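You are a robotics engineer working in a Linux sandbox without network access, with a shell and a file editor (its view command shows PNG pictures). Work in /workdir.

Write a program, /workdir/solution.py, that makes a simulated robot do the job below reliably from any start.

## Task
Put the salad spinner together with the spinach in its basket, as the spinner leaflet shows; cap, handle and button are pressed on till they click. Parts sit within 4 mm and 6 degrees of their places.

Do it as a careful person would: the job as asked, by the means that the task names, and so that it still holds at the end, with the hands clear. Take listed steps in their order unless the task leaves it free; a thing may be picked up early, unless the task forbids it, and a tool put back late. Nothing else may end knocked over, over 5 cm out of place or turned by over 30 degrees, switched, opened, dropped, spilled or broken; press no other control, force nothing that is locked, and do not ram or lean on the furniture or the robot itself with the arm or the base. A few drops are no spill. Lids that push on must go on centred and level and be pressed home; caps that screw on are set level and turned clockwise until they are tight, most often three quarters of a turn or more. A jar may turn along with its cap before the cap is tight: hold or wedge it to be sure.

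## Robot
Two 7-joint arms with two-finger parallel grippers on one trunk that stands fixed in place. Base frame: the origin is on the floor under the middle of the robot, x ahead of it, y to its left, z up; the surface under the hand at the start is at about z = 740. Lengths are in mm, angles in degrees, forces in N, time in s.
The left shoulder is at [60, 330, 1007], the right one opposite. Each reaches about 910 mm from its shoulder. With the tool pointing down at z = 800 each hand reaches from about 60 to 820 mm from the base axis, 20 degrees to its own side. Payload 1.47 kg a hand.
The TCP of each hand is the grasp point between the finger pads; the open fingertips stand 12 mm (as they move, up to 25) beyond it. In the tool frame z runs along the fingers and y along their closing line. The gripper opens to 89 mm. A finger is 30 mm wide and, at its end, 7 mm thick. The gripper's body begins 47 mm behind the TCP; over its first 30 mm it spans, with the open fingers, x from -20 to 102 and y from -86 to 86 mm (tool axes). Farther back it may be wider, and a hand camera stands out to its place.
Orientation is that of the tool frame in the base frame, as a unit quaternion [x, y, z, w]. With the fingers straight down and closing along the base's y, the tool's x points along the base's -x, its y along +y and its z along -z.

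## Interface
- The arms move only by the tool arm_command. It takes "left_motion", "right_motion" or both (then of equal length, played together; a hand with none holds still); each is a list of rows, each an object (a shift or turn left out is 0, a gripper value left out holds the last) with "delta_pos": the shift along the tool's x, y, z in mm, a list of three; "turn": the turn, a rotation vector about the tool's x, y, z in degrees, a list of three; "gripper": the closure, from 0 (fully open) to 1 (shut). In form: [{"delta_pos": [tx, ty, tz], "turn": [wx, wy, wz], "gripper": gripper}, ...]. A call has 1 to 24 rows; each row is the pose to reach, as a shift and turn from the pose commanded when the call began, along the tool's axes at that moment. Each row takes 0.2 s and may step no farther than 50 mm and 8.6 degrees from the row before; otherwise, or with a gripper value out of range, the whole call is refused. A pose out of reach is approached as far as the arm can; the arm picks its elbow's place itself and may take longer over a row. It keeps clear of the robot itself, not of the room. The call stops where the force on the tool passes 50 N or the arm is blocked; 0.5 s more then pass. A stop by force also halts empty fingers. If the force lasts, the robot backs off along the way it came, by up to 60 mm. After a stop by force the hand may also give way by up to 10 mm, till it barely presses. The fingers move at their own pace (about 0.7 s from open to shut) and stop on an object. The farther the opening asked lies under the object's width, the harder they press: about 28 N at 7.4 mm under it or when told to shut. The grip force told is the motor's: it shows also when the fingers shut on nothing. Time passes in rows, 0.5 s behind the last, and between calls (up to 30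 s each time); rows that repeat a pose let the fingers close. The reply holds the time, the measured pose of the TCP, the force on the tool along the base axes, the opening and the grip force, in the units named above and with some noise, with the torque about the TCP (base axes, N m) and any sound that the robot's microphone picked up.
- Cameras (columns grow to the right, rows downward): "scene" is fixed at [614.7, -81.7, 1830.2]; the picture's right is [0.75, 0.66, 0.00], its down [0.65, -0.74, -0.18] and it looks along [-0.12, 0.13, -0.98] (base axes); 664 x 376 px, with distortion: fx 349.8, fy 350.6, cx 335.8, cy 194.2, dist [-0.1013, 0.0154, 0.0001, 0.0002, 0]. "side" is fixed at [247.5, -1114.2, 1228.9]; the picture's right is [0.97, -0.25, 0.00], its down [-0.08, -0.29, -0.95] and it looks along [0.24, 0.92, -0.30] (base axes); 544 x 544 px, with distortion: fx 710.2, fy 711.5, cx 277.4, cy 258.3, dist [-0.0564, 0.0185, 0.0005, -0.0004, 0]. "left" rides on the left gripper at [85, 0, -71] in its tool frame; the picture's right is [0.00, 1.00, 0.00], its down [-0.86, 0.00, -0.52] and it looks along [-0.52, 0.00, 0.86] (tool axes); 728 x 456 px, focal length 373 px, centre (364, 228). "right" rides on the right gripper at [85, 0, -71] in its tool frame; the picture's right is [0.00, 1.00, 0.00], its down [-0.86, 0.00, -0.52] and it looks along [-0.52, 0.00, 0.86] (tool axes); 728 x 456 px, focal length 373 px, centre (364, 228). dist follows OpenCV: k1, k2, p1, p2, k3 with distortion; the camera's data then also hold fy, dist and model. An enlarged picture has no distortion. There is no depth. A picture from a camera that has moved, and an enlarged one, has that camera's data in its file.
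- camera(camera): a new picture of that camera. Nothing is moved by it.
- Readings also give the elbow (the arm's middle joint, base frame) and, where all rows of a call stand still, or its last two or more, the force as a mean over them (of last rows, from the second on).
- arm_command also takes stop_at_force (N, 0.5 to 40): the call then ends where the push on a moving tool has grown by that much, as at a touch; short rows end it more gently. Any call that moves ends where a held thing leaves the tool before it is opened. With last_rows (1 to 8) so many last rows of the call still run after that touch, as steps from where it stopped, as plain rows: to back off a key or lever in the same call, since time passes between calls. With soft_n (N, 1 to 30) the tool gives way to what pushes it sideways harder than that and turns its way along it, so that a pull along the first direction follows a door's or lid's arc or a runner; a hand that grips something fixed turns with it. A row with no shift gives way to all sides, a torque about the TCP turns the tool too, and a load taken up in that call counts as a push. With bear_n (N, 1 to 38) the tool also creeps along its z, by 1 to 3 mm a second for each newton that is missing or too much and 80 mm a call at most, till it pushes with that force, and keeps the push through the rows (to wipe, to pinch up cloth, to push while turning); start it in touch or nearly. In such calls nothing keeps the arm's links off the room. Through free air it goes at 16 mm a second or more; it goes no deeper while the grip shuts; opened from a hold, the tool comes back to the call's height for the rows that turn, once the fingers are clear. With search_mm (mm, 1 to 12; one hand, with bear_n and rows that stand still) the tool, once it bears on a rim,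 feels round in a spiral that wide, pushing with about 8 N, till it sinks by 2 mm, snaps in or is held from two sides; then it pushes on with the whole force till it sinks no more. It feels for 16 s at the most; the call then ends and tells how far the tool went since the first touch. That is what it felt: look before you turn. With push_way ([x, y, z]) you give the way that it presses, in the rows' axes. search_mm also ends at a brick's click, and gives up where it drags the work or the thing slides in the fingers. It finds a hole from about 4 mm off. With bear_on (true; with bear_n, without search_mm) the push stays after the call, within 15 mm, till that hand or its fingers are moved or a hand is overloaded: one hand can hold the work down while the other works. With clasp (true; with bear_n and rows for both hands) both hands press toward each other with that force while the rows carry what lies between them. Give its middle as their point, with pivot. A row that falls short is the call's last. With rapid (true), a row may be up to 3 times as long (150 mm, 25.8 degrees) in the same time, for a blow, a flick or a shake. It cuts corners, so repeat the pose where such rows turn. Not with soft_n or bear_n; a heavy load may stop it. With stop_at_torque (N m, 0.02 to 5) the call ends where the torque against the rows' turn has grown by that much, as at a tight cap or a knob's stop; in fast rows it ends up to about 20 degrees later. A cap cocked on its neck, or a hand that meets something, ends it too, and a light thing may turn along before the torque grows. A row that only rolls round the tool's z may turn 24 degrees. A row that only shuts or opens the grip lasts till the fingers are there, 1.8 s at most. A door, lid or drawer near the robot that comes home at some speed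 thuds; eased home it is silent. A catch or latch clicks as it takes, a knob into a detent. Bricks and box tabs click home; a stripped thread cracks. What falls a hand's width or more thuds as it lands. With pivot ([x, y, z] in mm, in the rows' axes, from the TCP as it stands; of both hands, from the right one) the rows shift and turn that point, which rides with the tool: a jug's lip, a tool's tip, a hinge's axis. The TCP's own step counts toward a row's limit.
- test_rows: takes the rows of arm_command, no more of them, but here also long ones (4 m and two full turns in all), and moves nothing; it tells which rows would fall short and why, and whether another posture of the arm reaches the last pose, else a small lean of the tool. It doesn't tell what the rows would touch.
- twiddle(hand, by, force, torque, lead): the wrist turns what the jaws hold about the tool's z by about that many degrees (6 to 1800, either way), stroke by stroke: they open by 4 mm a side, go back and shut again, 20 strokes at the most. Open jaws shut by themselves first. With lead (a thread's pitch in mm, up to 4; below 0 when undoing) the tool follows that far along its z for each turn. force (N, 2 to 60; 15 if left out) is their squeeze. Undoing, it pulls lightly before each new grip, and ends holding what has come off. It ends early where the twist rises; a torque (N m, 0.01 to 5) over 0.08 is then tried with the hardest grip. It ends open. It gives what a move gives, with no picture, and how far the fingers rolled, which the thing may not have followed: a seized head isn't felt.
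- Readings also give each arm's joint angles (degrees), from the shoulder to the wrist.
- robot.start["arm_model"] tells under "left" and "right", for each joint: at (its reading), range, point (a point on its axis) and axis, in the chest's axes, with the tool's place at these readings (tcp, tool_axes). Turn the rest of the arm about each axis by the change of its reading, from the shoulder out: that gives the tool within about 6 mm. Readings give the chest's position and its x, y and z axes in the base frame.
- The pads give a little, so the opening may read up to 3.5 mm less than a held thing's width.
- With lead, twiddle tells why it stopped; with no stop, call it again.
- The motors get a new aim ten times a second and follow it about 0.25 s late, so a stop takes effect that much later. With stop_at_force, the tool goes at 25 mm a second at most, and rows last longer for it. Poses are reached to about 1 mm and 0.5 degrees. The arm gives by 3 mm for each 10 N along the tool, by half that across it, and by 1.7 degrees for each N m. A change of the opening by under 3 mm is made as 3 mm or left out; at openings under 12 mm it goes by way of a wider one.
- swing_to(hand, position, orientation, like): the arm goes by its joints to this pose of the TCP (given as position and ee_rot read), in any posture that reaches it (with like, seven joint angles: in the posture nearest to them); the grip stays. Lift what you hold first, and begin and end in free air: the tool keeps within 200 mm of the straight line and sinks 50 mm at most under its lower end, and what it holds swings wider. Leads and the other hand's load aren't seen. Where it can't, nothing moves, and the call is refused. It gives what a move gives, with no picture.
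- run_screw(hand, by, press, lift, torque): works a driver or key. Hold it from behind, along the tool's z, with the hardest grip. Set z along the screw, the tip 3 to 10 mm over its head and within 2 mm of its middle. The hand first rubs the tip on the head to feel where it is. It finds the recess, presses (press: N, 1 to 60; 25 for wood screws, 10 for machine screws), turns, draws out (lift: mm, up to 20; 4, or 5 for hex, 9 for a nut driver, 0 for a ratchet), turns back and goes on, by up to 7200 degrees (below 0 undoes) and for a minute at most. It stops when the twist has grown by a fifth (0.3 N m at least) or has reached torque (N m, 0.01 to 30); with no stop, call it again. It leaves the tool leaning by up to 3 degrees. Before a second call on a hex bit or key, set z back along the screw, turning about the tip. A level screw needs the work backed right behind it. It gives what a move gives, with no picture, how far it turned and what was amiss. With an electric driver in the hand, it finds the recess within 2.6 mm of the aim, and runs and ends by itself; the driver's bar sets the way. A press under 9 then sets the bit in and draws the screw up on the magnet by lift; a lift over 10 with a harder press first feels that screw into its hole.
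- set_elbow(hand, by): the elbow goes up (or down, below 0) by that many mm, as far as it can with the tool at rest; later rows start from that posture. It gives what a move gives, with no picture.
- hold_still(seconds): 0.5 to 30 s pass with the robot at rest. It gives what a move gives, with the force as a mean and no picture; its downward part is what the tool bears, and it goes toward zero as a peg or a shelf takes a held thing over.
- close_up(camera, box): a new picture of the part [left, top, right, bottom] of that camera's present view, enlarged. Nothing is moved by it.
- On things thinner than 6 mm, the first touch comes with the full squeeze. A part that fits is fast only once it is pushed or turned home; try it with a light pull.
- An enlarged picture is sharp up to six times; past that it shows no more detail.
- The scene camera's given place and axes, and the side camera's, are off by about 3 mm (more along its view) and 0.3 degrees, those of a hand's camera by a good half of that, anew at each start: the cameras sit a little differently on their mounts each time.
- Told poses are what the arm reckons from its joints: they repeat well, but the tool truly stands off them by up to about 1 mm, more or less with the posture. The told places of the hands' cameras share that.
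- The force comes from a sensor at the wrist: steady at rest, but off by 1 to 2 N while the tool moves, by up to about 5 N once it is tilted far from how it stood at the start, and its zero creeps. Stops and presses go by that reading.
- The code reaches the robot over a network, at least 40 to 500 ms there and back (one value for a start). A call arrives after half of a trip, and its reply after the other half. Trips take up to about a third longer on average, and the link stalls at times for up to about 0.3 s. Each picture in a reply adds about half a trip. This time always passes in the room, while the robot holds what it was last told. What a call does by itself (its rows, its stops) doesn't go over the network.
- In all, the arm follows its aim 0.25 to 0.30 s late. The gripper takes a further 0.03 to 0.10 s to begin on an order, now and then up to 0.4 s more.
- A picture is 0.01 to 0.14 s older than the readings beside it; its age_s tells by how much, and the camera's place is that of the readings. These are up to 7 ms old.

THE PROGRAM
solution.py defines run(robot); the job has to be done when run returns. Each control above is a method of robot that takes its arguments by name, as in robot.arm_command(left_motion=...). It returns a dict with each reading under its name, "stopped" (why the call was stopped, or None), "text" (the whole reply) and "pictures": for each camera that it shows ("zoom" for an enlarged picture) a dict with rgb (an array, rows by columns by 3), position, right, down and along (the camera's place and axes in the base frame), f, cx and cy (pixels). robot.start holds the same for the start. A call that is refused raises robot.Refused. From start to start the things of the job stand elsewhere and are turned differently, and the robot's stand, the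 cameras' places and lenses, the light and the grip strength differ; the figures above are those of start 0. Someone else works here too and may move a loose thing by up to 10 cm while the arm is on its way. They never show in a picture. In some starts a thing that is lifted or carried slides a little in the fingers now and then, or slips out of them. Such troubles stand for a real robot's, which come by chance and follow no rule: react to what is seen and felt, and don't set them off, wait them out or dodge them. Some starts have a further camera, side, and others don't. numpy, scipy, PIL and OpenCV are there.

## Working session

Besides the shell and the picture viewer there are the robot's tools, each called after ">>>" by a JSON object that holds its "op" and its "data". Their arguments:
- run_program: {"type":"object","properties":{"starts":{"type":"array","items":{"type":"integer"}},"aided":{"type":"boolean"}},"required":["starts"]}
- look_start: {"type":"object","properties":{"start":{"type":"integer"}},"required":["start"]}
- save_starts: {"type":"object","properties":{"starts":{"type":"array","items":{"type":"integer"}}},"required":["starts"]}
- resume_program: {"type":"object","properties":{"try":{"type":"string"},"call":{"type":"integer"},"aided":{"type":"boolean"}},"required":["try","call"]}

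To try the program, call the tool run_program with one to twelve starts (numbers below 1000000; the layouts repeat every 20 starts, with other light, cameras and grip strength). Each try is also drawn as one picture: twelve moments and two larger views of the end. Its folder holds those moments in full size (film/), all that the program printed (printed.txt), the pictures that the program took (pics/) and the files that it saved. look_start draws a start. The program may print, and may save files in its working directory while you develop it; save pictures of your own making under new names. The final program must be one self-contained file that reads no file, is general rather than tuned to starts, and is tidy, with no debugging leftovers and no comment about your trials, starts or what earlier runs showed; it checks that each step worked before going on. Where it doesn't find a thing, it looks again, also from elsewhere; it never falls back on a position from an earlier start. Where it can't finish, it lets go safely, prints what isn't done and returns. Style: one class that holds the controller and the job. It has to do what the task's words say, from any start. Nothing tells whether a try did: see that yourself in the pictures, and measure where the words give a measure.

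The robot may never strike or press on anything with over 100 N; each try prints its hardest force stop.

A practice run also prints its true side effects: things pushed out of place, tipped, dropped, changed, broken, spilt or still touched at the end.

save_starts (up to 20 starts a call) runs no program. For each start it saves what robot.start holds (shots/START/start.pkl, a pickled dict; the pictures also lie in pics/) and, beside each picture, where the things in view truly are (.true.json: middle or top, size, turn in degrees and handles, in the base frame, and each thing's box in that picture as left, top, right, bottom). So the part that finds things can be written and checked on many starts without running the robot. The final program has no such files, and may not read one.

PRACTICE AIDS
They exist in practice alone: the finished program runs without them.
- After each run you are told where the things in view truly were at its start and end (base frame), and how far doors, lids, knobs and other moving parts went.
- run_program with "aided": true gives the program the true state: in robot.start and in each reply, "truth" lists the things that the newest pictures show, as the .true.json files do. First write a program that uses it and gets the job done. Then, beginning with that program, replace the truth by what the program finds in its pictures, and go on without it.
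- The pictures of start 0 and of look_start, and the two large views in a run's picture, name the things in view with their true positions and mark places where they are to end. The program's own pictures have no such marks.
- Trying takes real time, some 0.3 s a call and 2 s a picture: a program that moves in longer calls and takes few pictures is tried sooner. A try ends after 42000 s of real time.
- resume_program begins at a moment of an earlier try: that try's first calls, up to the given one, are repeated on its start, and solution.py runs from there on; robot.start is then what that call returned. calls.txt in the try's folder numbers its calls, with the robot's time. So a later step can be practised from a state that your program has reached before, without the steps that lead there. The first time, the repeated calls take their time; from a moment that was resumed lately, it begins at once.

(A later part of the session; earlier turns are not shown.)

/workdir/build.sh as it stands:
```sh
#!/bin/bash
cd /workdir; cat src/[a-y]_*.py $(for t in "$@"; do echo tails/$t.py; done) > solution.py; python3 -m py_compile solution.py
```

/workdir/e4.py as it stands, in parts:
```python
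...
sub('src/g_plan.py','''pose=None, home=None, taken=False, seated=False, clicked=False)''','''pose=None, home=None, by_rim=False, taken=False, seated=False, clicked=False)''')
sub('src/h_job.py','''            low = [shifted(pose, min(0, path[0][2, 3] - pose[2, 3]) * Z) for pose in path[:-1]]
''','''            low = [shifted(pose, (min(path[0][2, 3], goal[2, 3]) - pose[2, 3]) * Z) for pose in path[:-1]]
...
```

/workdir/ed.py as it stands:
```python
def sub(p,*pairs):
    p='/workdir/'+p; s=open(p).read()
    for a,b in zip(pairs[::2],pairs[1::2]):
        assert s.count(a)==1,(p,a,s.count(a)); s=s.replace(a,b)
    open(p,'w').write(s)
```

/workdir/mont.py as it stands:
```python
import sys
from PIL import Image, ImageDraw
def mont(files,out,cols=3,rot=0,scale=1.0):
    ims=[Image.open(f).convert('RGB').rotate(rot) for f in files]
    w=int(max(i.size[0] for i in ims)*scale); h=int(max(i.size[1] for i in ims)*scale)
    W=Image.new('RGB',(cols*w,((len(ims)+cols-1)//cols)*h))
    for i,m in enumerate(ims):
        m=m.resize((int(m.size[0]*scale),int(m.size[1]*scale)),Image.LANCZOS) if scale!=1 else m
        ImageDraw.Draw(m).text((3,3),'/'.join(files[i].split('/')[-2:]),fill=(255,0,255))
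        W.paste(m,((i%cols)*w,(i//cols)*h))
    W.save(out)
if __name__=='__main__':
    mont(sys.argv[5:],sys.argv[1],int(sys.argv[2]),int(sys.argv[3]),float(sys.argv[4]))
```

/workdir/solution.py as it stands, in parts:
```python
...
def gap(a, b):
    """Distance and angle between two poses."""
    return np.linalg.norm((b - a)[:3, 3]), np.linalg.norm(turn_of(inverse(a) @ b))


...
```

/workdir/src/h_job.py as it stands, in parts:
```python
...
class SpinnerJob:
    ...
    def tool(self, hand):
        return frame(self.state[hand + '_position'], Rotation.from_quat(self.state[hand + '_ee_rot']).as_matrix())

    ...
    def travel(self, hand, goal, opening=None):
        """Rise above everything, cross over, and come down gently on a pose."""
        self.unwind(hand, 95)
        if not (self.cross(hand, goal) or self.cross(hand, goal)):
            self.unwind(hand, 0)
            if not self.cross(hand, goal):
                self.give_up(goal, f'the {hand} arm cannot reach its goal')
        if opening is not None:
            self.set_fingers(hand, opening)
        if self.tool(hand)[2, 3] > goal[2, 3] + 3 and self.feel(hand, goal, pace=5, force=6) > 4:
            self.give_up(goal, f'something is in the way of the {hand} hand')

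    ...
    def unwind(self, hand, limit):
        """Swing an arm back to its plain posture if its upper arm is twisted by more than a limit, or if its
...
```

```bash
cd /workdir && f=runs/042_start417/log.txt; n=$(grep -n "keeps its posture" $f | head -1 | cut -d: -f1); sed -n "$((n-16)),$((n+24))p" $f | grep -v SPOTS | sed -E 's/ F \[[^]]*\]//; s/  +/ /g' | cut -c1-190; grep -l "keeps its posture" runs/0[34]*/printed.txt
```

```text
 MEASURE pose_near identify handle #83 score 0.32 z 780.0 err [ -4.3 -11.2 7.1] yaw 0.0 lean 177.6/84 true [344.0, -186.0, 755.0]
318 467s r take/hover/travel 20 [ 337.1 -201.3 900.2] yaw 65 lean 0 o 88.7 0.0 J -18 -37 42 154 28 59 116 
319 468s r fetch/take/hover/travel/set_fingers 1 [ 337. -200.7 899.7] yaw 65 lean 0 o 31.6 0.1 J -18 -37 42 154 28 59 116 
320 473s r take/hover/travel/feel 19 [ 336.7 -201.5 806.3] yaw 65 lean 1 o 31.6 0.0 J -23 -21 53 161 30 35 118 
 MEASURE inspect hover handle #84 score 0.82 z 751.8 err [ 0.5 0.7 -1.3] yaw 0.0 lean 83.8/84 true [344.0, -186.0, 755.0]
322 474s r fetch/take 2 [ 338. -200.4 803.1] yaw 65 lean 1 o 31.6 0.1 J -24 -19 54 161 29 34 119 
323 477s r fetch/take/feel 14 [ 338. -199.2 775.9] yaw 65 lean 1 o 31.6 0.1 J -29 -11 59 162 24 25 123 ['TOUCH']
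324 478s r fetch/take/rise 1 [ 336.8 -199.2 776.7] yaw 65 lean 1 o 31.6 0.2 J -28 -12 59 162 24 25 123 
325 479s r fetch/take/grasp/set_fingers 1 [ 336.9 -199.1 776.8] yaw 65 lean 1 o 22.8 28.2 J -28 -12 59 162 24 25 123 
326 480s r fetch/take/rise 1 [ 337. -199.3 784.8] yaw 65 lean 1 o 22.8 27.8 J -26 -14 57 162 27 28 121 
327 481s r fetch/take/rise 2 [ 336.6 -199.4 797.2] yaw 65 lean 1 o 22.8 27.9 J -24 -18 55 161 29 32 119 
328 482s r put/put/travel 1 [ 336.7 -199.1 800.6] yaw 65 lean 1 o 22.8 28.0 J -23 -19 54 161 29 33 119 
329 486s r put/put/travel 17 [418.7 33.5 930.4] yaw 119 lean 83 o 22.8 27.4 J -73 -70 118 80 -17 95 113 
 MEASURE measure_hold put handle #85 score 0.82 z 894.3 err [ 0.7 -1.1 -0.7] yaw 0.0 lean 2.8/3 true [428.0, 16.0, 913.0]
331 490s r put/travel/unwind 20 [ 401.7 -260.7 1059.3] yaw -168 lean 0 o 22.8 27.9 J -87 55 130 123 -40 98 40 
PRINT The right arm keeps its posture.
332 496s r put/put/travel 24 [ 409.4 -127.1 929.3] yaw -24 lean 36 o 22.8 27.9 J -34 48 101 125 -68 106 -73 
333 500s r put/put/travel 19 [416.1 -7.4 929.8] yaw 109 lean 74 o 22.8 27.9 J 22 66 74 89 -92 146 -175 ['right hand out of reach, approached as far as the arm can: row 16 (row 16: joint 7 at
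334 505s r put/put/travel 24 [417.1 15.3 965.1] yaw -67 lean 78 o 22.8 27.6 J 28 67 74 81 -100 153 -7 
335 510s r put/put/travel 21 [418.2 34.7 965. ] yaw 119 lean 83 o 22.8 27.9 J 31 81 84 77 -129 164 134 
336 512s r put/put/travel/feel 8 [418.4 34.8 928.4] yaw 119 lean 83 o 22.8 27.8 J 31 84 83 76 -128 163 137 
 MEASURE measure_hold put handle #86 score 0.79 z 892.3 err [ 0.2 -1.2 -0.7] yaw 0.0 lean 0.2/0 true [429.0, 18.0, 911.0]
 MEASURE sight_seat run wheel #87 score 0.66 z 839.0 err [ 0.2 0.1 -0.5] yaw 0.4 lean 0.0/0 true [429.0, 38.0, 853.0]
 SEAT handle #87 True z 839.0 err [ 0.2 0.1 -0.5] yaw 0.4 lean 0.0/0 true [429.0, 38.0, 853.0]
339 513s r put/put 1 [417.1 35.2 925.7] yaw 119 lean 83 o 22.8 27.9 J 31 84 84 77 -128 163 138 
340 514s r put/put 2 [418.9 34.7 920.6] yaw 119 lean 83 o 22.8 27.6 J 31 85 83 76 -128 163 138 
341 519s r put/put/insert/feel 19 [418.6 35.1 888.9] yaw 119 lean 83 o 22.8 27.5 J 32 88 82 75 -128 161 141 ['TOUCH']
342 520s r put/put/let_go/set_fingers 1 [418.6 35.1 888.9] yaw 119 lean 83 o 32.3 0.0 J 32 88 82 75 -128 161 141 
343 521s r put/let_go/rise 4 [418.3 35.1 919.1] yaw 119 lean 83 o 32.3 0.0 J 32 84 82 76 -126 162 139 
344 522s r confirm/look_at/travel 1 [418.4 35. 934.3] yaw 119 lean 83 o 32.3 0.0 J 32 82 82 76 -126 162 138 
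345 524s r confirm/look_at/travel 10 [424.7 24.8 976.3] yaw 120 lean 16 o 32.3 0.1 J 7 97 132 95 -105 146 150 
346 526s r confirm/look_at/travel/set_fingers 1 [424.6 24.9 977.2] yaw 120 lean 16 o 88.7 0.1 J 7 97 132 95 -105 146 149 
 MEASURE inspect confirm handle #88 score 0.80 z 853.7 err [-0.5 0.1 -0.3] yaw 0.0 lean 0.2/0 true [429.0, 18.0, 872.0]
DONE True handle z 853.0 err [-0.5 0.1 -1. ] yaw 0.0 lean 0.0/0 true [429.0, 18.0, 872.0]
348 529s r press/travel/unwind 10 [ 399.3 -259.7 1060. ] yaw -168 lean 0 o 88.7 0.0 J -40 98 148 116 -66 144 73 
349 SWING right [12.7, -25.8, -1.0, 126.4, -0.2, 79.2, 0.2] None
350 535s r press/travel 10 [428. 17.3 931.6] yaw 120 lean 0 o 88.7 0.1 J 20 10 25 112 -5 60 107 
351 537s r press/travel/set_fingers 1 [427.9 17.5 931.4] yaw 120 lean 0 o 0.0 22.8 J 20 10 25 112 -5 60 107 
352 538s r press 3 [428.9 18. 925.3] yaw 120 lean 0 o 0.0 22.7 J 20 10 25 112 -5 58 107 
353 540s r press/feel 10 [429.1 17.8 914.2] yaw 120 lean 0 o 0.0 22.4 J 20 11 25 114 -5 57 107 ['TOUCH']
runs/042_start417/printed.txt
```

```bash
cd /workdir && python3 - <<'E'
from ed import sub
sub('src/h_job.py','''        self.unwind(hand, 95)
        if not (self.cross''','''        if gap(self.tool(hand), goal)[0] > 60:
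            self.unwind(hand, 95)
        if not (self.cross''')
E
./build.sh && md5sum solution.py && grep -c "truth\|pickle\|_print" solution.py
```

```text
c758cb5806f453d34f5c9027ba5c49df  solution.py
0
```

>>> {"op": "run_program", "data": {"starts": [517,503,502,504,506,507,508,513,516,519], "aided": false}}

```text
start 517: the program ran to its end; ended at 705 s after 412 calls; force stops 0; side effects: none; picture: runs/043_start517/film.png
truly, at the start (base frame, mm): spinner bowl middle [429.0, 81.0, 788.0], turned -75.0 degrees; spinner basket middle [564.0, 298.0, 780.0], turned -90.0 degrees; bunch of fresh spinach middle [675.0, 489.0, 760.0], turned -160.0 degrees; bunch of fresh spinach middle [577.0, 474.0, 764.0], turned -142.0 degrees; bunch of fresh spinach middle [403.0, 260.0, 764.0], turned 30.0 degrees; drive disc middle [430.0, 402.0, 765.0], turned -90.0 degrees; spinner lid middle [535.0, -152.0, 760.0], turned -91.0 degrees; small gear middle [584.0, -295.0, 752.0], turned -91.0 degrees; crank wheel middle [383.0, -112.0, 757.0], turned -51.0 degrees; axle cap middle [529.0, -273.0, 751.0], turned -122.0 degrees; crank handle middle [345.0, -187.0, 755.0], turned 66.0 degrees; brake button middle [458.0, -273.0, 759.0], turned -116.0 degrees; grey tray middle [498.0, 350.0, 745.0], turned -90.0 degrees; grey tray middle [481.0, -193.0, 745.0], turned -91.0 degrees
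truly, at the end (base frame, mm): spinner bowl middle [429.0, 80.0, 788.0], turned -75.0 degrees; spinner basket middle [429.0, 81.0, 784.0], turned -90.0 degrees; bunch of fresh spinach middle [401.0, 95.0, 771.0], turned -170.0 degrees; bunch of fresh spinach middle [455.0, 98.0, 771.0], turned 169.0 degrees; bunch of fresh spinach middle [427.0, 51.0, 771.0], turned -1.0 degrees; drive disc middle [429.0, 81.0, 835.0], turned -90.0 degrees; spinner lid middle [428.0, 79.0, 846.0], turned -91.0 degrees; small gear middle [429.0, 81.0, 847.0], turned -180.0 degrees; crank wheel middle [429.0, 37.0, 853.0], turned -93.0 degrees; axle cap middle [428.0, 37.0, 861.0], turned -77.0 degrees; crank handle middle [428.0, 17.0, 871.0], turned 122.0 degrees; brake button middle [429.0, 129.0, 855.0], turned -117.0 degrees; grey tray middle [481.0, -193.0, 745.0], turned -91.0 degrees; grey tray middle [498.0, 350.0, 745.0], turned -90.0 degrees
The left arm keeps its posture.
Trying again: the spinach has slipped out of the fingers.
The salad spinner is together.

start 503: the program ran to its end; ended at 720 s after 413 calls; force stops 0; side effects: none; picture: runs/043_start503/film.png
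truly, at the start (base frame, mm): spinner bowl middle [620.0, 25.0, 788.0], turned -95.0 degrees; spinner basket middle [652.0, 256.0, 780.0], turned -85.0 degrees; bunch of fresh spinach middle [681.0, 406.0, 764.0], turned -85.0 degrees; bunch of fresh spinach middle [615.0, 380.0, 764.0], turned -25.0 degrees; bunch of fresh spinach middle [528.0, 209.0, 764.0], turned 118.0 degrees; drive disc middle [509.0, 348.0, 765.0], turned -85.0 degrees; spinner lid middle [651.0, -198.0, 760.0], turned -90.0 degrees; small gear middle [587.0, -338.0, 752.0], turned -128.0 degrees; crank wheel middle [491.0, -133.0, 757.0], turned -120.0 degrees; axle cap middle [633.0, -340.0, 751.0], turned -90.0 degrees; crank handle middle [532.0, -249.0, 755.0], turned -153.0 degrees; brake button middle [681.0, -348.0, 759.0], turned 99.0 degrees; grey tray middle [598.0, -240.0, 745.0], turned -90.0 degrees; grey tray middle [581.0, 302.0, 745.0], turned -85.0 degrees
truly, at the end (base frame, mm): spinner bowl middle [621.0, 25.0, 788.0], turned -95.0 degrees; spinner basket middle [621.0, 25.0, 784.0], turned -85.0 degrees; bunch of fresh spinach middle [593.0, 39.0, 771.0], turned -113.0 degrees; bunch of fresh spinach middle [649.0, 41.0, 771.0], turned -55.0 degrees; bunch of fresh spinach middle [619.0, -6.0, 771.0], turned 105.0 degrees; drive disc middle [621.0, 24.0, 835.0], turned -89.0 degrees; spinner lid middle [620.0, 24.0, 846.0], turned -90.0 degrees; small gear middle [621.0, 25.0, 847.0], turned -89.0 degrees; crank wheel middle [621.0, -19.0, 853.0], turned -89.0 degrees; axle cap middle [620.0, -19.0, 861.0], turned -33.0 degrees; crank handle middle [621.0, -40.0, 871.0], turned -80.0 degrees; brake button middle [620.0, 74.0, 855.0], turned 99.0 degrees; grey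 tray middle [598.0, -240.0, 745.0], turned -90.0 degrees; grey tray middle [581.0, 302.0, 745.0], turned -85.0 degrees; spinner leaflet middle [878.0, 135.0, 873.0], turned -86.0 degrees
Trying again: the disc has slipped out of the fingers.
Trying again: the handle must first be set down in a better pose.
The salad spinner is together.

start 502: the program ran to its end; ended at 630 s after 389 calls; force stops 0; side effects: none; picture: runs/043_start502/film.png
truly, at the start (base frame, mm): spinner bowl middle [498.0, 76.0, 788.0], turned 101.0 degrees; spinner basket middle [564.0, 298.0, 780.0], turned -90.0 degrees; bunch of fresh spinach middle [680.0, 473.0, 760.0], turned -104.0 degrees; bunch of fresh spinach middle [547.0, 424.0, 764.0], turned 104.0 degrees; bunch of fresh spinach middle [442.0, 260.0, 764.0], turned 158.0 degrees; drive disc middle [430.0, 402.0, 765.0], turned -90.0 degrees; spinner lid middle [551.0, -148.0, 760.0], turned -90.0 degrees; small gear middle [494.0, -296.0, 752.0], turned -99.0 degrees; crank wheel middle [381.0, -141.0, 757.0], turned 79.0 degrees; axle cap middle [542.0, -271.0, 751.0], turned -23.0 degrees; crank handle middle [359.0, -228.0, 755.0], turned 93.0 degrees; brake button middle [417.0, -257.0, 759.0], turned -34.0 degrees; grey tray middle [498.0, -190.0, 745.0], turned -90.0 degrees; grey tray middle [498.0, 350.0, 745.0], turned -90.0 degrees
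truly, at the end (base frame, mm): spinner bowl middle [498.0, 76.0, 788.0], turned 101.0 degrees; spinner basket middle [499.0, 75.0, 784.0], turned -91.0 degrees; bunch of fresh spinach middle [472.0, 88.0, 771.0], turned -135.0 degrees; bunch of fresh spinach middle [498.0, 46.0, 771.0], turned 59.0 degrees; bunch of fresh spinach middle [523.0, 92.0, 771.0], turned 142.0 degrees; drive disc middle [499.0, 75.0, 835.0], turned -89.0 degrees; spinner lid middle [498.0, 74.0, 846.0], turned -90.0 degrees; small gear middle [499.0, 74.0, 847.0], turned -89.0 degrees; crank wheel middle [498.0, 32.0, 853.0], turned -90.0 degrees; axle cap middle [498.0, 32.0, 861.0], turned 7.0 degrees; crank handle middle [498.0, 11.0, 871.0], turned 97.0 degrees; brake button middle [498.0, 124.0, 855.0], turned -97.0 degrees; grey tray middle [499.0, -184.0, 745.0], turned -88.0 degrees; grey tray middle [498.0, 350.0, 745.0], turned -90.0 degrees; spinner leaflet middle [782.0, 34.0, 873.0], turned -92.0 degrees
Trying again: the tray's rim is caught with the handle.
The salad spinner is together.

start 504: the program ran to its end; ended at 755 s after 386 calls; force stops 0; side effects: none; picture: runs/043_start504/film.png
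truly, at the start (base frame, mm): spinner bowl middle [642.0, -23.0, 788.0], turned -89.0 degrees; spinner basket middle [695.0, 193.0, 780.0], turned -93.0 degrees; bunch of fresh spinach middle [745.0, 337.0, 764.0], turned -93.0 degrees; bunch of fresh spinach middle [676.0, 321.0, 764.0], turned -33.0 degrees; bunch of fresh spinach middle [579.0, 181.0, 764.0], turned 79.0 degrees; drive disc middle [567.0, 304.0, 765.0], turned -93.0 degrees; spinner lid middle [701.0, -248.0, 760.0], turned -90.0 degrees; small gear middle [654.0, -413.0, 752.0], turned 164.0 degrees; crank wheel middle [533.0, -196.0, 757.0], turned -132.0 degrees; axle cap middle [628.0, -367.0, 751.0], turned -75.0 degrees; crank handle middle [537.0, -271.0, 755.0], turned 84.0 degrees; brake button middle [578.0, -403.0, 759.0], turned 87.0 degrees; grey tray middle [632.0, 248.0, 745.0], turned -93.0 degrees; grey tray middle [648.0, -290.0, 745.0], turned -90.0 degrees
truly, at the end (base frame, mm): spinner bowl middle [642.0, -23.0, 788.0], turned -89.0 degrees; spinner basket middle [642.0, -22.0, 784.0], turned -93.0 degrees; bunch of fresh spinach middle [616.0, -5.0, 771.0], turned -128.0 degrees; bunch of fresh spinach middle [642.0, -54.0, 771.0], turned -64.0 degrees; bunch of fresh spinach middle [669.0, -7.0, 771.0], turned 171.0 degrees; drive disc middle [642.0, -22.0, 835.0], turned -90.0 degrees; spinner lid middle [641.0, -23.0, 846.0], turned -90.0 degrees; small gear middle [642.0, -22.0, 847.0], turned -180.0 degrees; crank wheel middle [641.0, -66.0, 853.0], turned -91.0 degrees; axle cap middle [641.0, -65.0, 861.0], turned -46.0 degrees; crank handle middle [641.0, -86.0, 871.0], turned 146.0 degrees; brake button middle [641.0, 27.0, 855.0], turned 88.0 degrees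; grey tray middle [632.0, 248.0, 745.0], turned -93.0 degrees; grey tray middle [648.0, -290.0, 745.0], turned -90.0 degrees; spinner leaflet middle [951.0, 52.0, 873.0], turned -86.0 degrees
Trying again: the spinach has slipped out of the fingers.
The salad spinner is together.

start 506: the program ran to its end; ended at 732 s after 376 calls; force stops 0; side effects: none; picture: runs/043_start506/film.png
truly, at the start (base frame, mm): spinner bowl middle [494.0, -16.0, 788.0], turned -108.0 degrees; spinner basket middle [614.0, 198.0, 780.0], turned -90.0 degrees; bunch of fresh spinach middle [656.0, 345.0, 764.0], turned -90.0 degrees; bunch of fresh spinach middle [588.0, 325.0, 764.0], turned -30.0 degrees; bunch of fresh spinach middle [442.0, 137.0, 764.0], turned -141.0 degrees; drive disc middle [480.0, 302.0, 765.0], turned -90.0 degrees; spinner lid middle [601.0, -248.0, 760.0], turned -90.0 degrees; small gear middle [545.0, -418.0, 752.0], turned 115.0 degrees; crank wheel middle [466.0, -207.0, 757.0], turned -169.0 degrees; axle cap middle [489.0, -330.0, 751.0], turned -12.0 degrees; crank handle middle [434.0, -328.0, 755.0], turned -163.0 degrees; brake button middle [488.0, -378.0, 759.0], turned 105.0 degrees; grey tray middle [548.0, -290.0, 745.0], turned -90.0 degrees; grey tray middle [548.0, 250.0, 745.0], turned -90.0 degrees
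truly, at the end (base frame, mm): spinner bowl middle [494.0, -16.0, 788.0], turned -108.0 degrees; spinner basket middle [494.0, -17.0, 784.0], turned -90.0 degrees; bunch of fresh spinach middle [467.0, -2.0, 771.0], turned -135.0 degrees; bunch of fresh spinach middle [520.0, 2.0, 771.0], turned -60.0 degrees; bunch of fresh spinach middle [492.0, -50.0, 771.0], turned -156.0 degrees; drive disc middle [495.0, -16.0, 835.0], turned -89.0 degrees; spinner lid middle [494.0, -17.0, 846.0], turned -91.0 degrees; small gear middle [494.0, -17.0, 847.0], turned 91.0 degrees; crank wheel middle [492.0, -60.0, 853.0], turned -91.0 degrees; axle cap middle [493.0, -60.0, 861.0], turned 2.0 degrees; crank handle middle [492.0, -80.0, 871.0], turned 144.0 degrees; brake button middle [495.0, 33.0, 855.0], turned 104.0 degrees; grey tray middle [548.0, 250.0, 745.0], turned -90.0 degrees; grey tray middle [548.0, -290.0, 745.0], turned -90.0 degrees; spinner leaflet middle [817.0, 67.0, 873.0], turned -91.0 degrees
The salad spinner is together.

start 507: the program ran to its end; ended at 5271 s after 1043 calls; force stops 0; side effects: none; picture: runs/043_start507/film.png
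truly, at the start (base frame, mm): spinner bowl middle [407.0, -25.0, 788.0], turned 169.0 degrees; spinner basket middle [502.0, 197.0, 780.0], turned -88.0 degrees; bunch of fresh spinach middle [540.0, 345.0, 764.0], turned -88.0 degrees; bunch of fresh spinach middle [472.0, 324.0, 764.0], turned -28.0 degrees; bunch of fresh spinach middle [357.0, 169.0, 764.0], turned 81.0 degrees; drive disc middle [365.0, 298.0, 765.0], turned -88.0 degrees; spinner lid middle [501.0, -248.0, 760.0], turned -90.0 degrees; small gear middle [541.0, -389.0, 752.0], turned -168.0 degrees; crank wheel middle [338.0, -215.0, 757.0], turned -143.0 degrees; axle cap middle [501.0, -411.0, 751.0], turned 165.0 degrees; crank handle middle [321.0, -267.0, 755.0], turned 101.0 degrees; brake button middle [358.0, -416.0, 759.0], turned 49.0 degrees; grey tray middle [448.0, -290.0, 745.0], turned -90.0 degrees; grey tray middle [434.0, 247.0, 745.0], turned -88.0 degrees; spinner leaflet middle [742.0, 12.0, 873.0], turned -92.0 degrees
truly, at the end (base frame, mm): spinner bowl middle [407.0, -25.0, 788.0], turned 169.0 degrees; spinner basket middle [408.0, -26.0, 784.0], turned -88.0 degrees; bunch of fresh spinach middle [408.0, -57.0, 771.0], turned -148.0 degrees; bunch of fresh spinach middle [383.0, -8.0, 771.0], turned -75.0 degrees; bunch of fresh spinach middle [434.0, -7.0, 771.0], turned 67.0 degrees; drive disc middle [408.0, -24.0, 835.0], turned -90.0 degrees; spinner lid middle [408.0, -24.0, 846.0], turned -91.0 degrees; small gear middle [408.0, -23.0, 847.0], turned -179.0 degrees; crank wheel middle [497.0, -255.0, 772.0], turned 25.0 degrees; axle cap middle [501.0, -411.0, 751.0], turned 165.0 degrees; crank handle middle [317.0, -267.0, 755.0], turned 170.0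 degrees; brake button middle [358.0, -416.0, 759.0], turned 49.0 degrees; grey tray middle [434.0, 247.0, 745.0], turned -88.0 degrees; grey tray middle [448.0, -290.0, 745.0], turned -90.0 degrees
Trying again: the spinach is no longer where it was.
Trying again: the wheel has slipped out of the fingers.
Trying again: the fingers do not close well on the wheel.
Trying again: the fingers do not close well on the wheel.
Trying again: the wheel must first be set down in a better pose.
Trying again: the wheel is not to be seen.
Trying again: the wheel is not to be seen.
Trying again: the wheel is not to be seen.
Trying again: the wheel is not to be seen.
Trying again: the wheel is not to be seen.
Trying again: the wheel is not to be seen.
Trying again: the wheel is not to be seen.
Stopped because the wheel is not to be seen. Not yet in place: wheel, cap, handle, button

start 508: the program ran to its end; ended at 675 s after 376 calls; force stops 0; side effects: none; picture: runs/043_start508/film.png
truly, at the start (base frame, mm): spinner bowl middle [565.0, 112.0, 788.0], turned -89.0 degrees; spinner basket middle [614.0, 348.0, 780.0], turned -90.0 degrees; bunch of fresh spinach middle [674.0, 520.0, 764.0], turned -17.0 degrees; bunch of fresh spinach middle [588.0, 475.0, 764.0], turned -30.0 degrees; bunch of fresh spinach middle [468.0, 330.0, 764.0], turned -77.0 degrees; drive disc middle [480.0, 452.0, 765.0], turned -90.0 degrees; spinner lid middle [597.0, -103.0, 760.0], turned -89.0 degrees; small gear middle [635.0, -220.0, 752.0], turned -57.0 degrees; crank wheel middle [451.0, -37.0, 757.0], turned 68.0 degrees; axle cap middle [547.0, -262.0, 751.0], turned -24.0 degrees; crank handle middle [464.0, -140.0, 755.0], turned 133.0 degrees;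 brake button middle [450.0, -276.0, 759.0], turned 58.0 degrees; grey tray middle [548.0, 400.0, 745.0], turned -90.0 degrees; grey tray middle [544.0, -146.0, 745.0], turned -89.0 degrees
truly, at the end (base frame, mm): spinner bowl middle [566.0, 112.0, 788.0], turned -89.0 degrees; spinner basket middle [566.0, 111.0, 784.0], turned -89.0 degrees; bunch of fresh spinach middle [538.0, 124.0, 771.0], turned -62.0 degrees; bunch of fresh spinach middle [589.0, 132.0, 771.0], turned -60.0 degrees; bunch of fresh spinach middle [565.0, 78.0, 771.0], turned -106.0 degrees; drive disc middle [565.0, 112.0, 835.0], turned -90.0 degrees; spinner lid middle [565.0, 111.0, 846.0], turned -90.0 degrees; small gear middle [565.0, 112.0, 847.0], turned -90.0 degrees; crank wheel middle [565.0, 68.0, 853.0], turned -90.0 degrees; axle cap middle [565.0, 68.0, 861.0], turned 5.0 degrees; crank handle middle [565.0, 48.0, 871.0], turned 155.0 degrees; brake button middle [565.0, 161.0, 855.0], turned 43.0 degrees; grey tray middle [544.0, -146.0, 745.0], turned -89.0 degrees; grey tray middle [548.0, 400.0, 745.0], turned -90.0 degrees; spinner leaflet middle [818.0, 93.0, 873.0], turned -91.0 degrees
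The salad spinner is together.

start 513: the program ran to its end; ended at 813 s after 398 calls; force stops 0; side effects: none; picture: runs/043_start513/film.png
truly, at the start (base frame, mm): spinner bowl middle [632.0, 31.0, 788.0], turned 168.0 degrees; spinner basket middle [648.0, 253.0, 780.0], turned -88.0 degrees; bunch of fresh spinach middle [695.0, 365.0, 764.0], turned 98.0 degrees; bunch of fresh spinach middle [618.0, 379.0, 764.0], turned -28.0 degrees; bunch of fresh spinach middle [488.0, 210.0, 764.0], turned 32.0 degrees; drive disc middle [511.0, 353.0, 765.0], turned -88.0 degrees; spinner lid middle [651.0, -198.0, 760.0], turned -90.0 degrees; small gear middle [703.0, -340.0, 752.0], turned -90.0 degrees; crank wheel middle [498.0, -160.0, 757.0], turned -50.0 degrees; axle cap middle [658.0, -319.0, 751.0], turned -128.0 degrees; crank handle middle [532.0, -249.0, 755.0], turned -161.0 degrees; brake button middle [591.0, -319.0, 759.0], turned 108.0 degrees; grey tray middle [580.0, 303.0, 745.0], turned -88.0 degrees; grey tray middle [598.0, -240.0, 745.0], turned -90.0 degrees
truly, at the end (base frame, mm): spinner bowl middle [632.0, 31.0, 788.0], turned 168.0 degrees; spinner basket middle [631.0, 30.0, 784.0], turned -87.0 degrees; bunch of fresh spinach middle [603.0, 48.0, 771.0], turned 69.0 degrees; bunch of fresh spinach middle [662.0, 44.0, 771.0], turned -58.0 degrees; bunch of fresh spinach middle [629.0, 0.0, 771.0], turned 14.0 degrees; drive disc middle [632.0, 30.0, 835.0], turned -89.0 degrees; spinner lid middle [631.0, 30.0, 846.0], turned -90.0 degrees; small gear middle [631.0, 30.0, 847.0], turned -89.0 degrees; crank wheel middle [630.0, -13.0, 853.0], turned -90.0 degrees; axle cap middle [631.0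, -13.0, 861.0], turned -128.0 degrees; crank handle middle [630.0, -33.0, 871.0], turned -50.0 degrees; brake button middle [631.0, 80.0, 855.0], turned 109.0 degrees; grey tray middle [598.0, -240.0, 745.0], turned -90.0 degrees; grey tray middle [580.0, 303.0, 745.0], turned -88.0 degrees; spinner leaflet middle [886.0, -26.0, 873.0], turned -84.0 degrees
Trying again: the wheel has slipped out of the fingers.
The salad spinner is together.

start 516: the program ran to its end; ended at 640 s after 385 calls; force stops 0; side effects: none; picture: runs/043_start516/film.png
truly, at the start (base frame, mm): spinner bowl middle [461.0, 37.0, 788.0], turned 8.0 degrees; spinner basket middle [505.0, 251.0, 780.0], turned -89.0 degrees; bunch of fresh spinach middle [488.0, 378.0, 764.0], turned 2.0 degrees; bunch of fresh spinach middle [621.0, 413.0, 760.0], turned -136.0 degrees; bunch of fresh spinach middle [379.0, 215.0, 764.0], turned 13.0 degrees; drive disc middle [369.0, 352.0, 765.0], turned -89.0 degrees; spinner lid middle [501.0, -198.0, 760.0], turned -90.0 degrees; small gear middle [472.0, -334.0, 752.0], turned -102.0 degrees; crank wheel middle [359.0, -151.0, 757.0], turned 139.0 degrees; axle cap middle [373.0, -329.0, 751.0], turned 175.0 degrees; crank handle middle [383.0, -233.0, 755.0], turned 59.0 degrees; brake button middle [429.0, -361.0, 759.0], turned -116.0 degrees; grey tray middle [448.0, -240.0, 745.0], turned -90.0 degrees; grey tray middle [438.0, 301.0, 745.0], turned -89.0 degrees; spinner leaflet middle [746.0, 50.0, 873.0], turned -93.0 degrees
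truly, at the end (base frame, mm): spinner bowl middle [461.0, 37.0, 788.0], turned 8.0 degrees; spinner basket middle [461.0, 36.0, 784.0], turned -88.0 degrees; bunch of fresh spinach middle [462.0, 6.0, 771.0], turned -46.0 degrees; bunch of fresh spinach middle [436.0, 54.0, 771.0], turned 178.0 degrees; bunch of fresh spinach middle [484.0, 58.0, 771.0], turned 0.0 degrees; drive disc middle [462.0, 37.0, 835.0], turned -91.0 degrees; spinner lid middle [461.0, 36.0, 846.0], turned -91.0 degrees; small gear middle [461.0, 36.0, 847.0], turned -91.0 degrees; crank wheel middle [460.0, -7.0, 853.0], turned -91.0 degrees; axle cap middle [460.0, -7.0, 861.0], turned -156.0 degrees; crank handle middle [459.0, -28.0, 871.0], turned 142.0 degrees; brake button middle [462.0, 86.0, 855.0], turned -90.0 degrees; grey tray middle [438.0, 301.0, 745.0], turned -89.0 degrees; grey tray middle [449.0, -240.0, 745.0], turned -90.0 degrees; spinner leaflet middle [746.0, 50.0, 873.0], turned -93.0 degrees
Trying again: the cap is no longer where it was.
The salad spinner is together.

start 519: the program ran to its end; ended at 702 s after 377 calls; force stops 0; side effects: none; picture: runs/043_start519/film.png
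truly, at the start (base frame, mm): spinner bowl middle [427.0, 81.0, 788.0], turned -79.0 degrees; spinner basket middle [564.0, 298.0, 780.0], turned -90.0 degrees; bunch of fresh spinach middle [610.0, 417.0, 764.0], turned -105.0 degrees; bunch of fresh spinach middle [538.0, 425.0, 764.0], turned -30.0 degrees; bunch of fresh spinach middle [451.0, 253.0, 764.0], turned -104.0 degrees; drive disc middle [430.0, 402.0, 765.0], turned -90.0 degrees; spinner lid middle [551.0, -148.0, 760.0], turned -90.0 degrees; small gear middle [607.0, -277.0, 752.0], turned 7.0 degrees; crank wheel middle [403.0, -139.0, 757.0], turned 136.0 degrees; axle cap middle [477.0, -279.0, 751.0], turned -1.0 degrees; crank handle middle [365.0, -261.0, 755.0], turned -179.0 degrees; brake button middle [554.0, -280.0, 759.0], turned 18.0 degrees; grey tray middle [498.0, -190.0, 745.0], turned -90.0 degrees; grey tray middle [498.0, 350.0, 745.0], turned -90.0 degrees
truly, at the end (base frame, mm): spinner bowl middle [427.0, 82.0, 788.0], turned -79.0 degrees; spinner basket middle [427.0, 82.0, 784.0], turned -90.0 degrees; bunch of fresh spinach middle [427.0, 51.0, 771.0], turned -150.0 degrees; bunch of fresh spinach middle [401.0, 98.0, 771.0], turned -75.0 degrees; bunch of fresh spinach middle [452.0, 100.0, 771.0], turned -119.0 degrees; drive disc middle [427.0, 82.0, 835.0], turned -91.0 degrees; spinner lid middle [426.0, 81.0, 846.0], turned -92.0 degrees; small gear middle [427.0, 82.0, 847.0], turned -1.0 degrees; crank wheel middle [425.0, 39.0, 853.0], turned -93.0 degrees; axle cap middle [424.0, 39.0, 861.0], turned 62.0 degrees; crank handle middle [424.0, 19.0, 871.0], turned 91.0 degrees; brake button middle [427.0, 131.0, 855.0], turned 16.0 degrees; grey tray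 middle [498.0, 350.0, 745.0], turned -90.0 degrees; grey tray middle [498.0, -190.0, 745.0], turned -90.0 degrees
The salad spinner is together.
```

```bash
cd /workdir && md5sum solution.py && cp -r src src_043; grep -v arm_command runs/043_start507/calls.txt | awk '$2>380 && $2<900' | tr '\n' ';'; ls runs/043_start507/pics | grep png | awk -F_ '$1>270 && $1<520' | tr '\n' ' '
```

```text
c758cb5806f453d34f5c9027ba5c49df  solution.py
234 381.8 s camera;235 381.9 s close_up;236 391.3 s close_up;237 400.3 s close_up;238 409.2 s close_up;239 418.1 s close_up;242 435.4 s swing_to;244 437.3 s camera;245 437.5 s close_up;246 446.8 s close_up;250 455.8 s close_up;258 465.3 s close_up;261 469.1 s close_up;263 471.1 s camera;264 471.2 s close_up;265 480.0 s close_up;267 490.5 s camera;268 490.6 s close_up;269 499.1 s close_up;271 510.1 s close_up;273 512.8 s camera;274 513.0 s close_up;275 522.3 s close_up;279 541.7 s close_up;288 555.3 s close_up;290 559.5 s swing_to;292 561.2 s camera;293 561.3 s close_up;294 570.2 s close_up;295 578.9 s close_up;296 588.1 s close_up;297 596.8 s close_up;298 605.8 s close_up;299 615.1 s close_up;301 626.0 s camera;302 626.1 s close_up;303 635.4 s close_up;304 645.0 s close_up;305 654.6 s close_up;306 664.1 s close_up;310 681.4 s close_up;318 693.2 s close_up;320 696.2 s camera;321 696.4 s close_up;322 705.2 s close_up;323 714.5 s close_up;324 723.2 s close_up;325 731.7 s close_up;326 741.4 s close_up;328 751.8 s camera;329 752.0 s close_up;330 761.2 s close_up;331 770.4 s close_up;332 779.6 s close_up;333 788.5 s close_up;334 796.6 s close_up;335 805.0 s close_up;336 813.4 s close_up;338 824.2 s camera;339 824.3 s close_up;340 833.1 s close_up;344 853.2 s close_up;348 862.5 s close_up;363 886.9 s close_up;365 890.3 s camera;366 890.4 s close_up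;272_left.png 273_zoom.png 274_zoom.png 275_zoom.png 277_zoom.png 278_zoom.png 284_right.png 285_zoom.png 286_zoom.png 291_zoom.png 299_zoom.png 302_zoom.png 304_right.png 305_zoom.png 306_zoom.png 309_right.png 310_zoom.png 311_zoom.png 314_zoom.png 316_right.png 317_zoom.png 318_zoom.png 323_zoom.png 332_zoom.png 336_right.png 337_zoom.png 338_zoom.png 340_zoom.png 341_zoom.png 342_zoom.png 343_zoom.png 345_zoom.png 347_right.png 348_zoom.png 349_zoom.png 350_zoom.png 352_zoom.png 353_zoom.png 358_zoom.png 366_zoom.png 368_right.png 369_zoom.png 370_zoom.png 371_zoom.png 372_zoom.png 374_zoom.png 375_zoom.png 377_right.png 378_zoom.png 379_zoom.png 380_zoom.png 382_zoom.png 383_zoom.png 384_zoom.png 385_zoom.png 386_zoom.png 389_right.png 390_zoom.png 391_zoom.png 395_zoom.png 400_zoom.png 415_zoom.png 417_right.png 418_zoom.png 419_zoom.png 420_zoom.png 422_zoom.png 426_right.png 427_zoom.png 428_zoom.png 429_zoom.png 430_zoom.png 432_zoom.png 433_zoom.png 434_zoom.png 435_zoom.png 438_right.png 439_zoom.png 440_zoom.png 441_zoom.png 442_zoom.png 444_right.png 445_zoom.png 446_zoom.png 447_zoom.png 449_zoom.png 450_zoom.png 451_zoom.png 453_right.png 454_zoom.png 455_zoom.png 456_zoom.png 458_zoom.png 459_zoom.png 460_zoom.png 461_zoom.png 462_zoom.png 466_left.png 467_zoom.png 468_zoom.png 469_zoom.png 470_zoom.png 471_zoom.png 473_left.png 474_zoom.png 475_zoom.png 476_zoom.png 478_zoom.png 479_zoom.png 480_zoom.png 481_zoom.png 482_zoom.png 484_left.png 485_zoom.png 486_zoom.png 488_zoom.png 489_zoom.png 490_zoom.png 492_left.png 493_zoom.png 494_zoom.png 495_zoom.png 496_zoom.png 497_zoom.png 500_zoom.png 502_zoom.png 504_right.png 505_zoom.png 506_zoom.png 508_right.png 509_zoom.png 510_zoom.png 512_zoom.png 515_left.png 516_zoom.png 517_zoom.png 519_zoom.png 
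```

View /workdir/runs/043_start507/film.png

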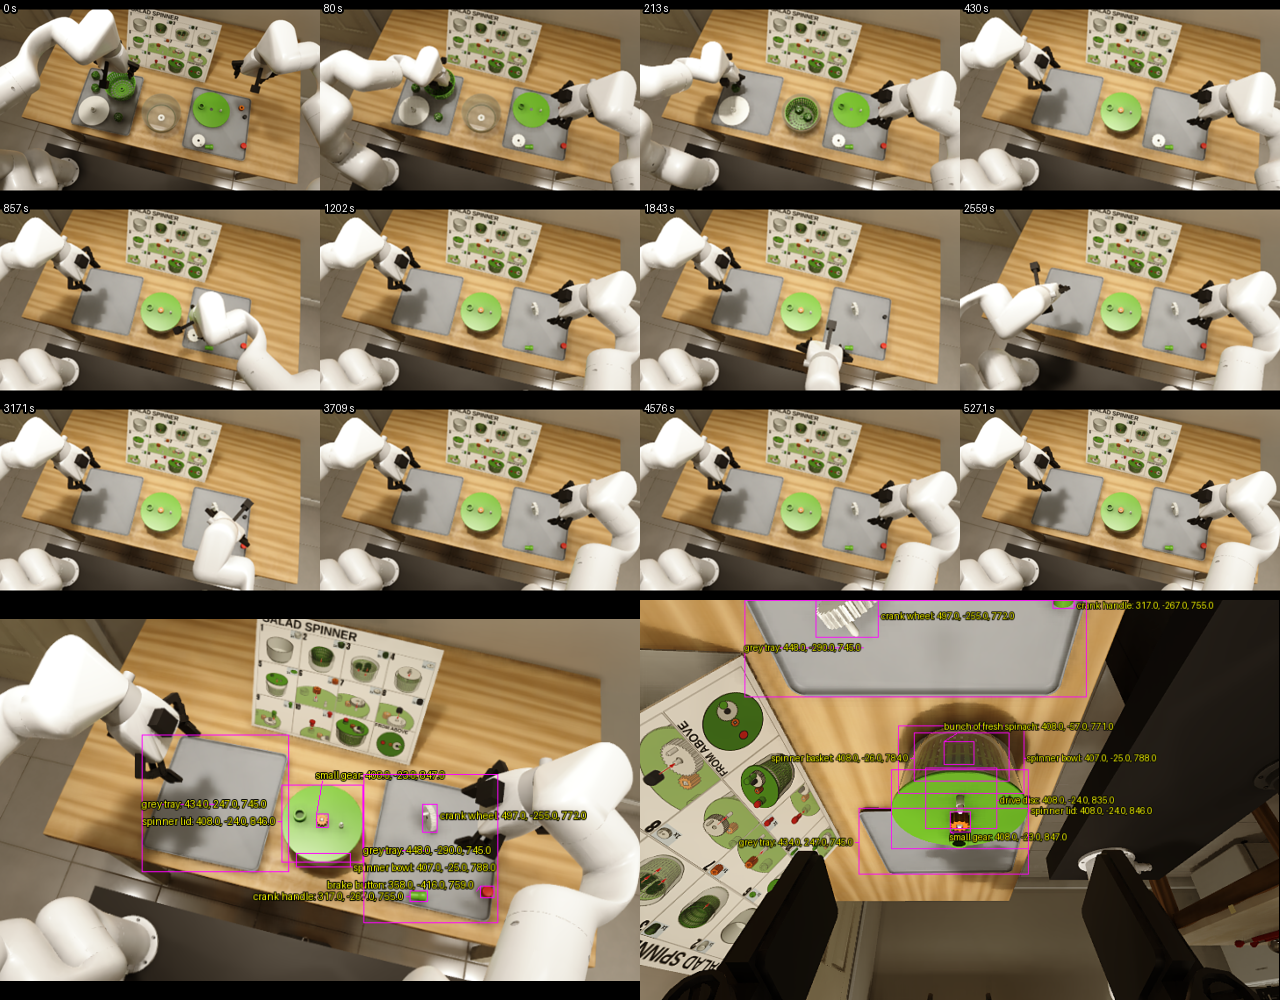

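```bash
cd /workdir && p=runs/043_start507/pics; python3 mont.py v.png 4 0 0.5 $p/291_zoom.png $p/304_right.png $p/305_zoom.png $p/314_zoom.png $p/317_zoom.png $p/323_zoom.png $p/332_zoom.png $p/336_right.png $p/337_zoom.png $p/358_zoom.png $p/366_zoom.png $p/368_right.png $p/390_zoom.png $p/395_zoom.png $p/400_zoom.png $p/415_zoom.png $p/417_right.png $p/426_right.png $p/427_zoom.png $p/428_zoom.png
```

```text
(no output)
```

View /workdir/v.png

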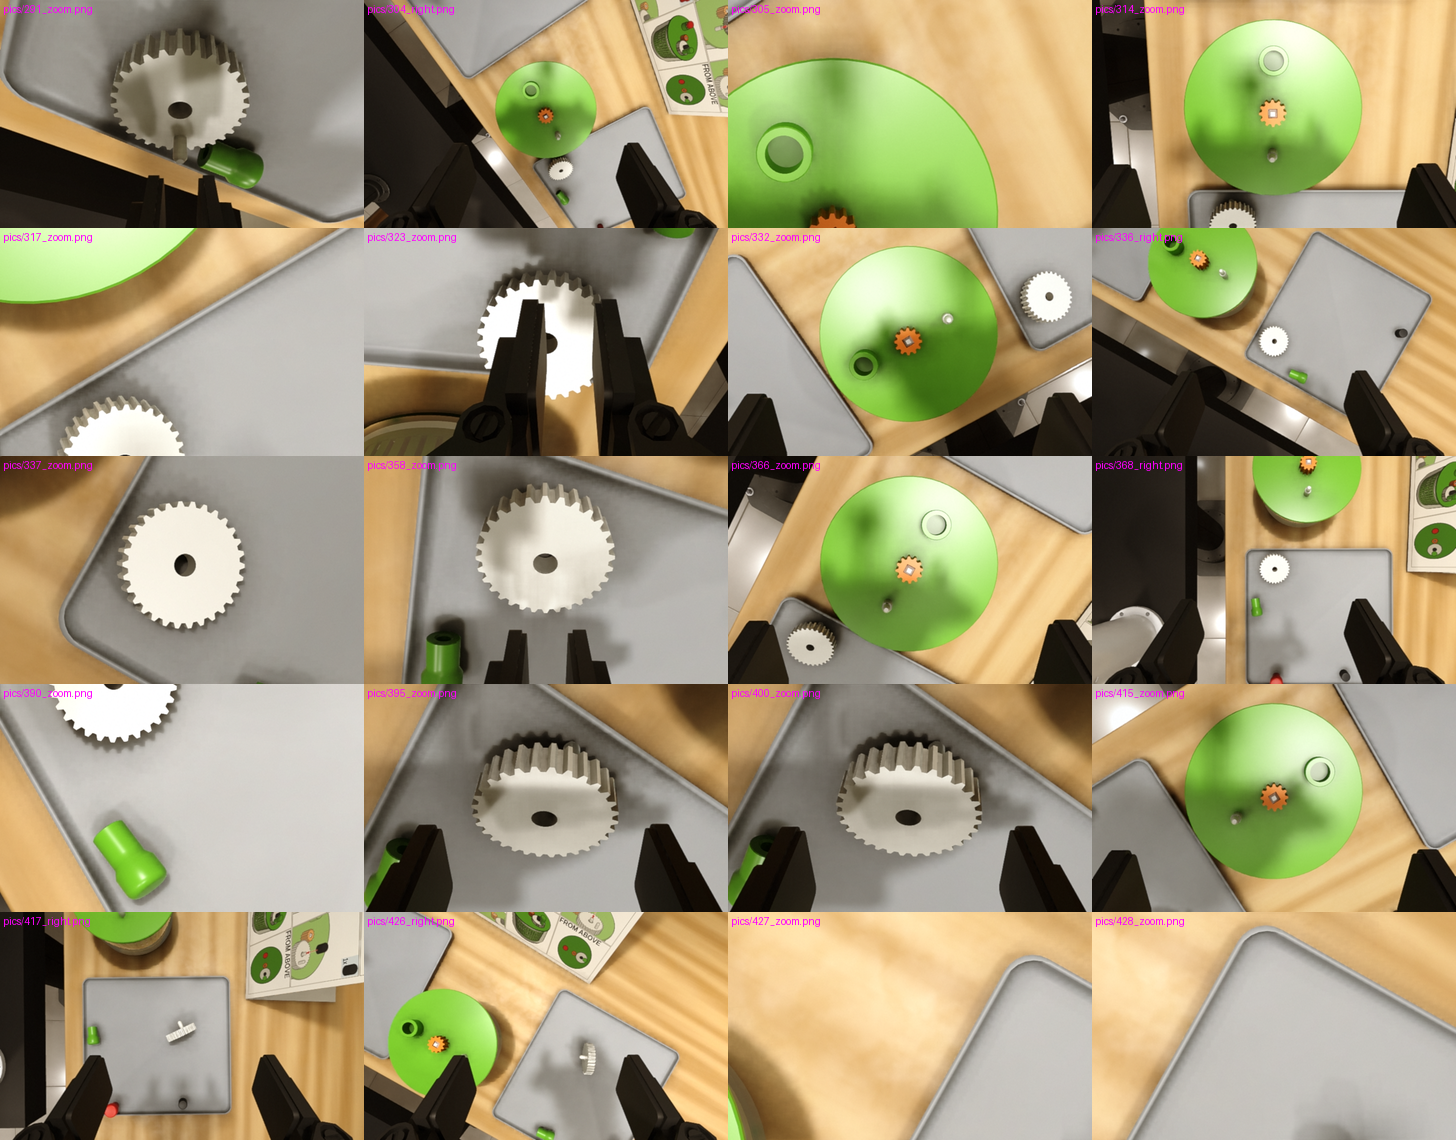

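```bash
cd /workdir && cat dev.py | head -50; cat runs/043_start507/pics/337_zoom.json; grep -n "" runs/043_start507/calls.txt | sed -n 218,234p; sed -n 344,366p runs/043_start507/calls.txt | tr '\n' ';'
```

```text
import glob,pickle,json,sys
_src=''.join(open(f).read() for f in sorted(glob.glob('/workdir/src/[a-y]_*.py')))
exec(compile(_src,'/workdir/built.py','exec'))
open('/workdir/built.py','w').write(_src)
np.set_printoptions(precision=2,suppress=True,linewidth=200)
def load(f): return make_view(pickle.load(open(f,'rb')))
def overlay(view,items,others=(),gamma=0.8,s=1):
    im=(255*(view.rgb/255)**gamma).astype(np.uint8)[:,:,::-1].copy()
    if s!=1: im=cv2.resize(im,None,fx=s,fy=s,interpolation=cv2.INTER_CUBIC)
    for shape,pose in items:
        P,_=contour(view,shape,pose,others)
        for q in (project(view,apply(pose,P))+0.5)*s-0.5: cv2.circle(im,(int(round(q[0]*8)),int(round(q[1]*8))),5,(255,0,255),-1,cv2.LINE_AA,3)
    return im
def sheet(ims,out,cols=3,scale=1):
    h=max(i.shape[0] for i in ims); w=max(i.shape[1] for i in ims)
    W=np.zeros((h*((len(ims)+cols-1)//cols),w*cols,3),np.uint8)
    for k,i in enumerate(ims): W[k//cols*h:k//cols*h+i.shape[0],k%cols*w:k%cols*w+i.shape[1]]=i
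    if scale!=1: W=cv2.resize(W,None,fx=scale,fy=scale,interpolation=cv2.INTER_AREA)
    cv2.imwrite(out,W)
{"position": [356.0, -185.8, 1142.9], "right": [0.4993, -0.8665, 0.0011], "down": [-0.8665, -0.4993, 0.0035], "along": [-0.0024, -0.0026, -1.0], "f": 1576.5, "cx": 364.0, "cy": 223.8, "age_s": 0.047}218:218 358.6 s arm_command
219:219 358.6 s close_up
220:220 358.9 s close_up
221:221 360.7 s arm_command
222:222 361.7 s arm_command
223:223 366.2 s arm_command
224:224 367.2 s arm_command
225:225 368.6 s arm_command
226:226 369.5 s arm_command
227:227 370.9 s arm_command
228:228 372.1 s arm_command
229:229 372.2 s close_up
230:230 374.0 s arm_command
231:231 374.1 s close_up
232:232 378.9 s arm_command
233:233 381.7 s arm_command
234:234 381.8 s camera
344 853.2 s close_up;345 857.3 s arm_command;346 858.2 s arm_command;347 862.4 s arm_command;348 862.5 s close_up;349 863.7 s arm_command;350 866.9 s arm_command;351 868.4 s arm_command;352 870.0 s arm_command;353 871.1 s arm_command;354 871.9 s arm_command;355 874.9 s arm_command;356 876.1 s arm_command;357 879.1 s arm_command;358 880.1 s arm_command;359 881.5 s arm_command;360 883.2 s arm_command;361 885.8 s arm_command;362 886.8 s arm_command;363 886.9 s close_up;364 890.2 s arm_command;365 890.3 s camera;366 890.4 s close_up;
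```

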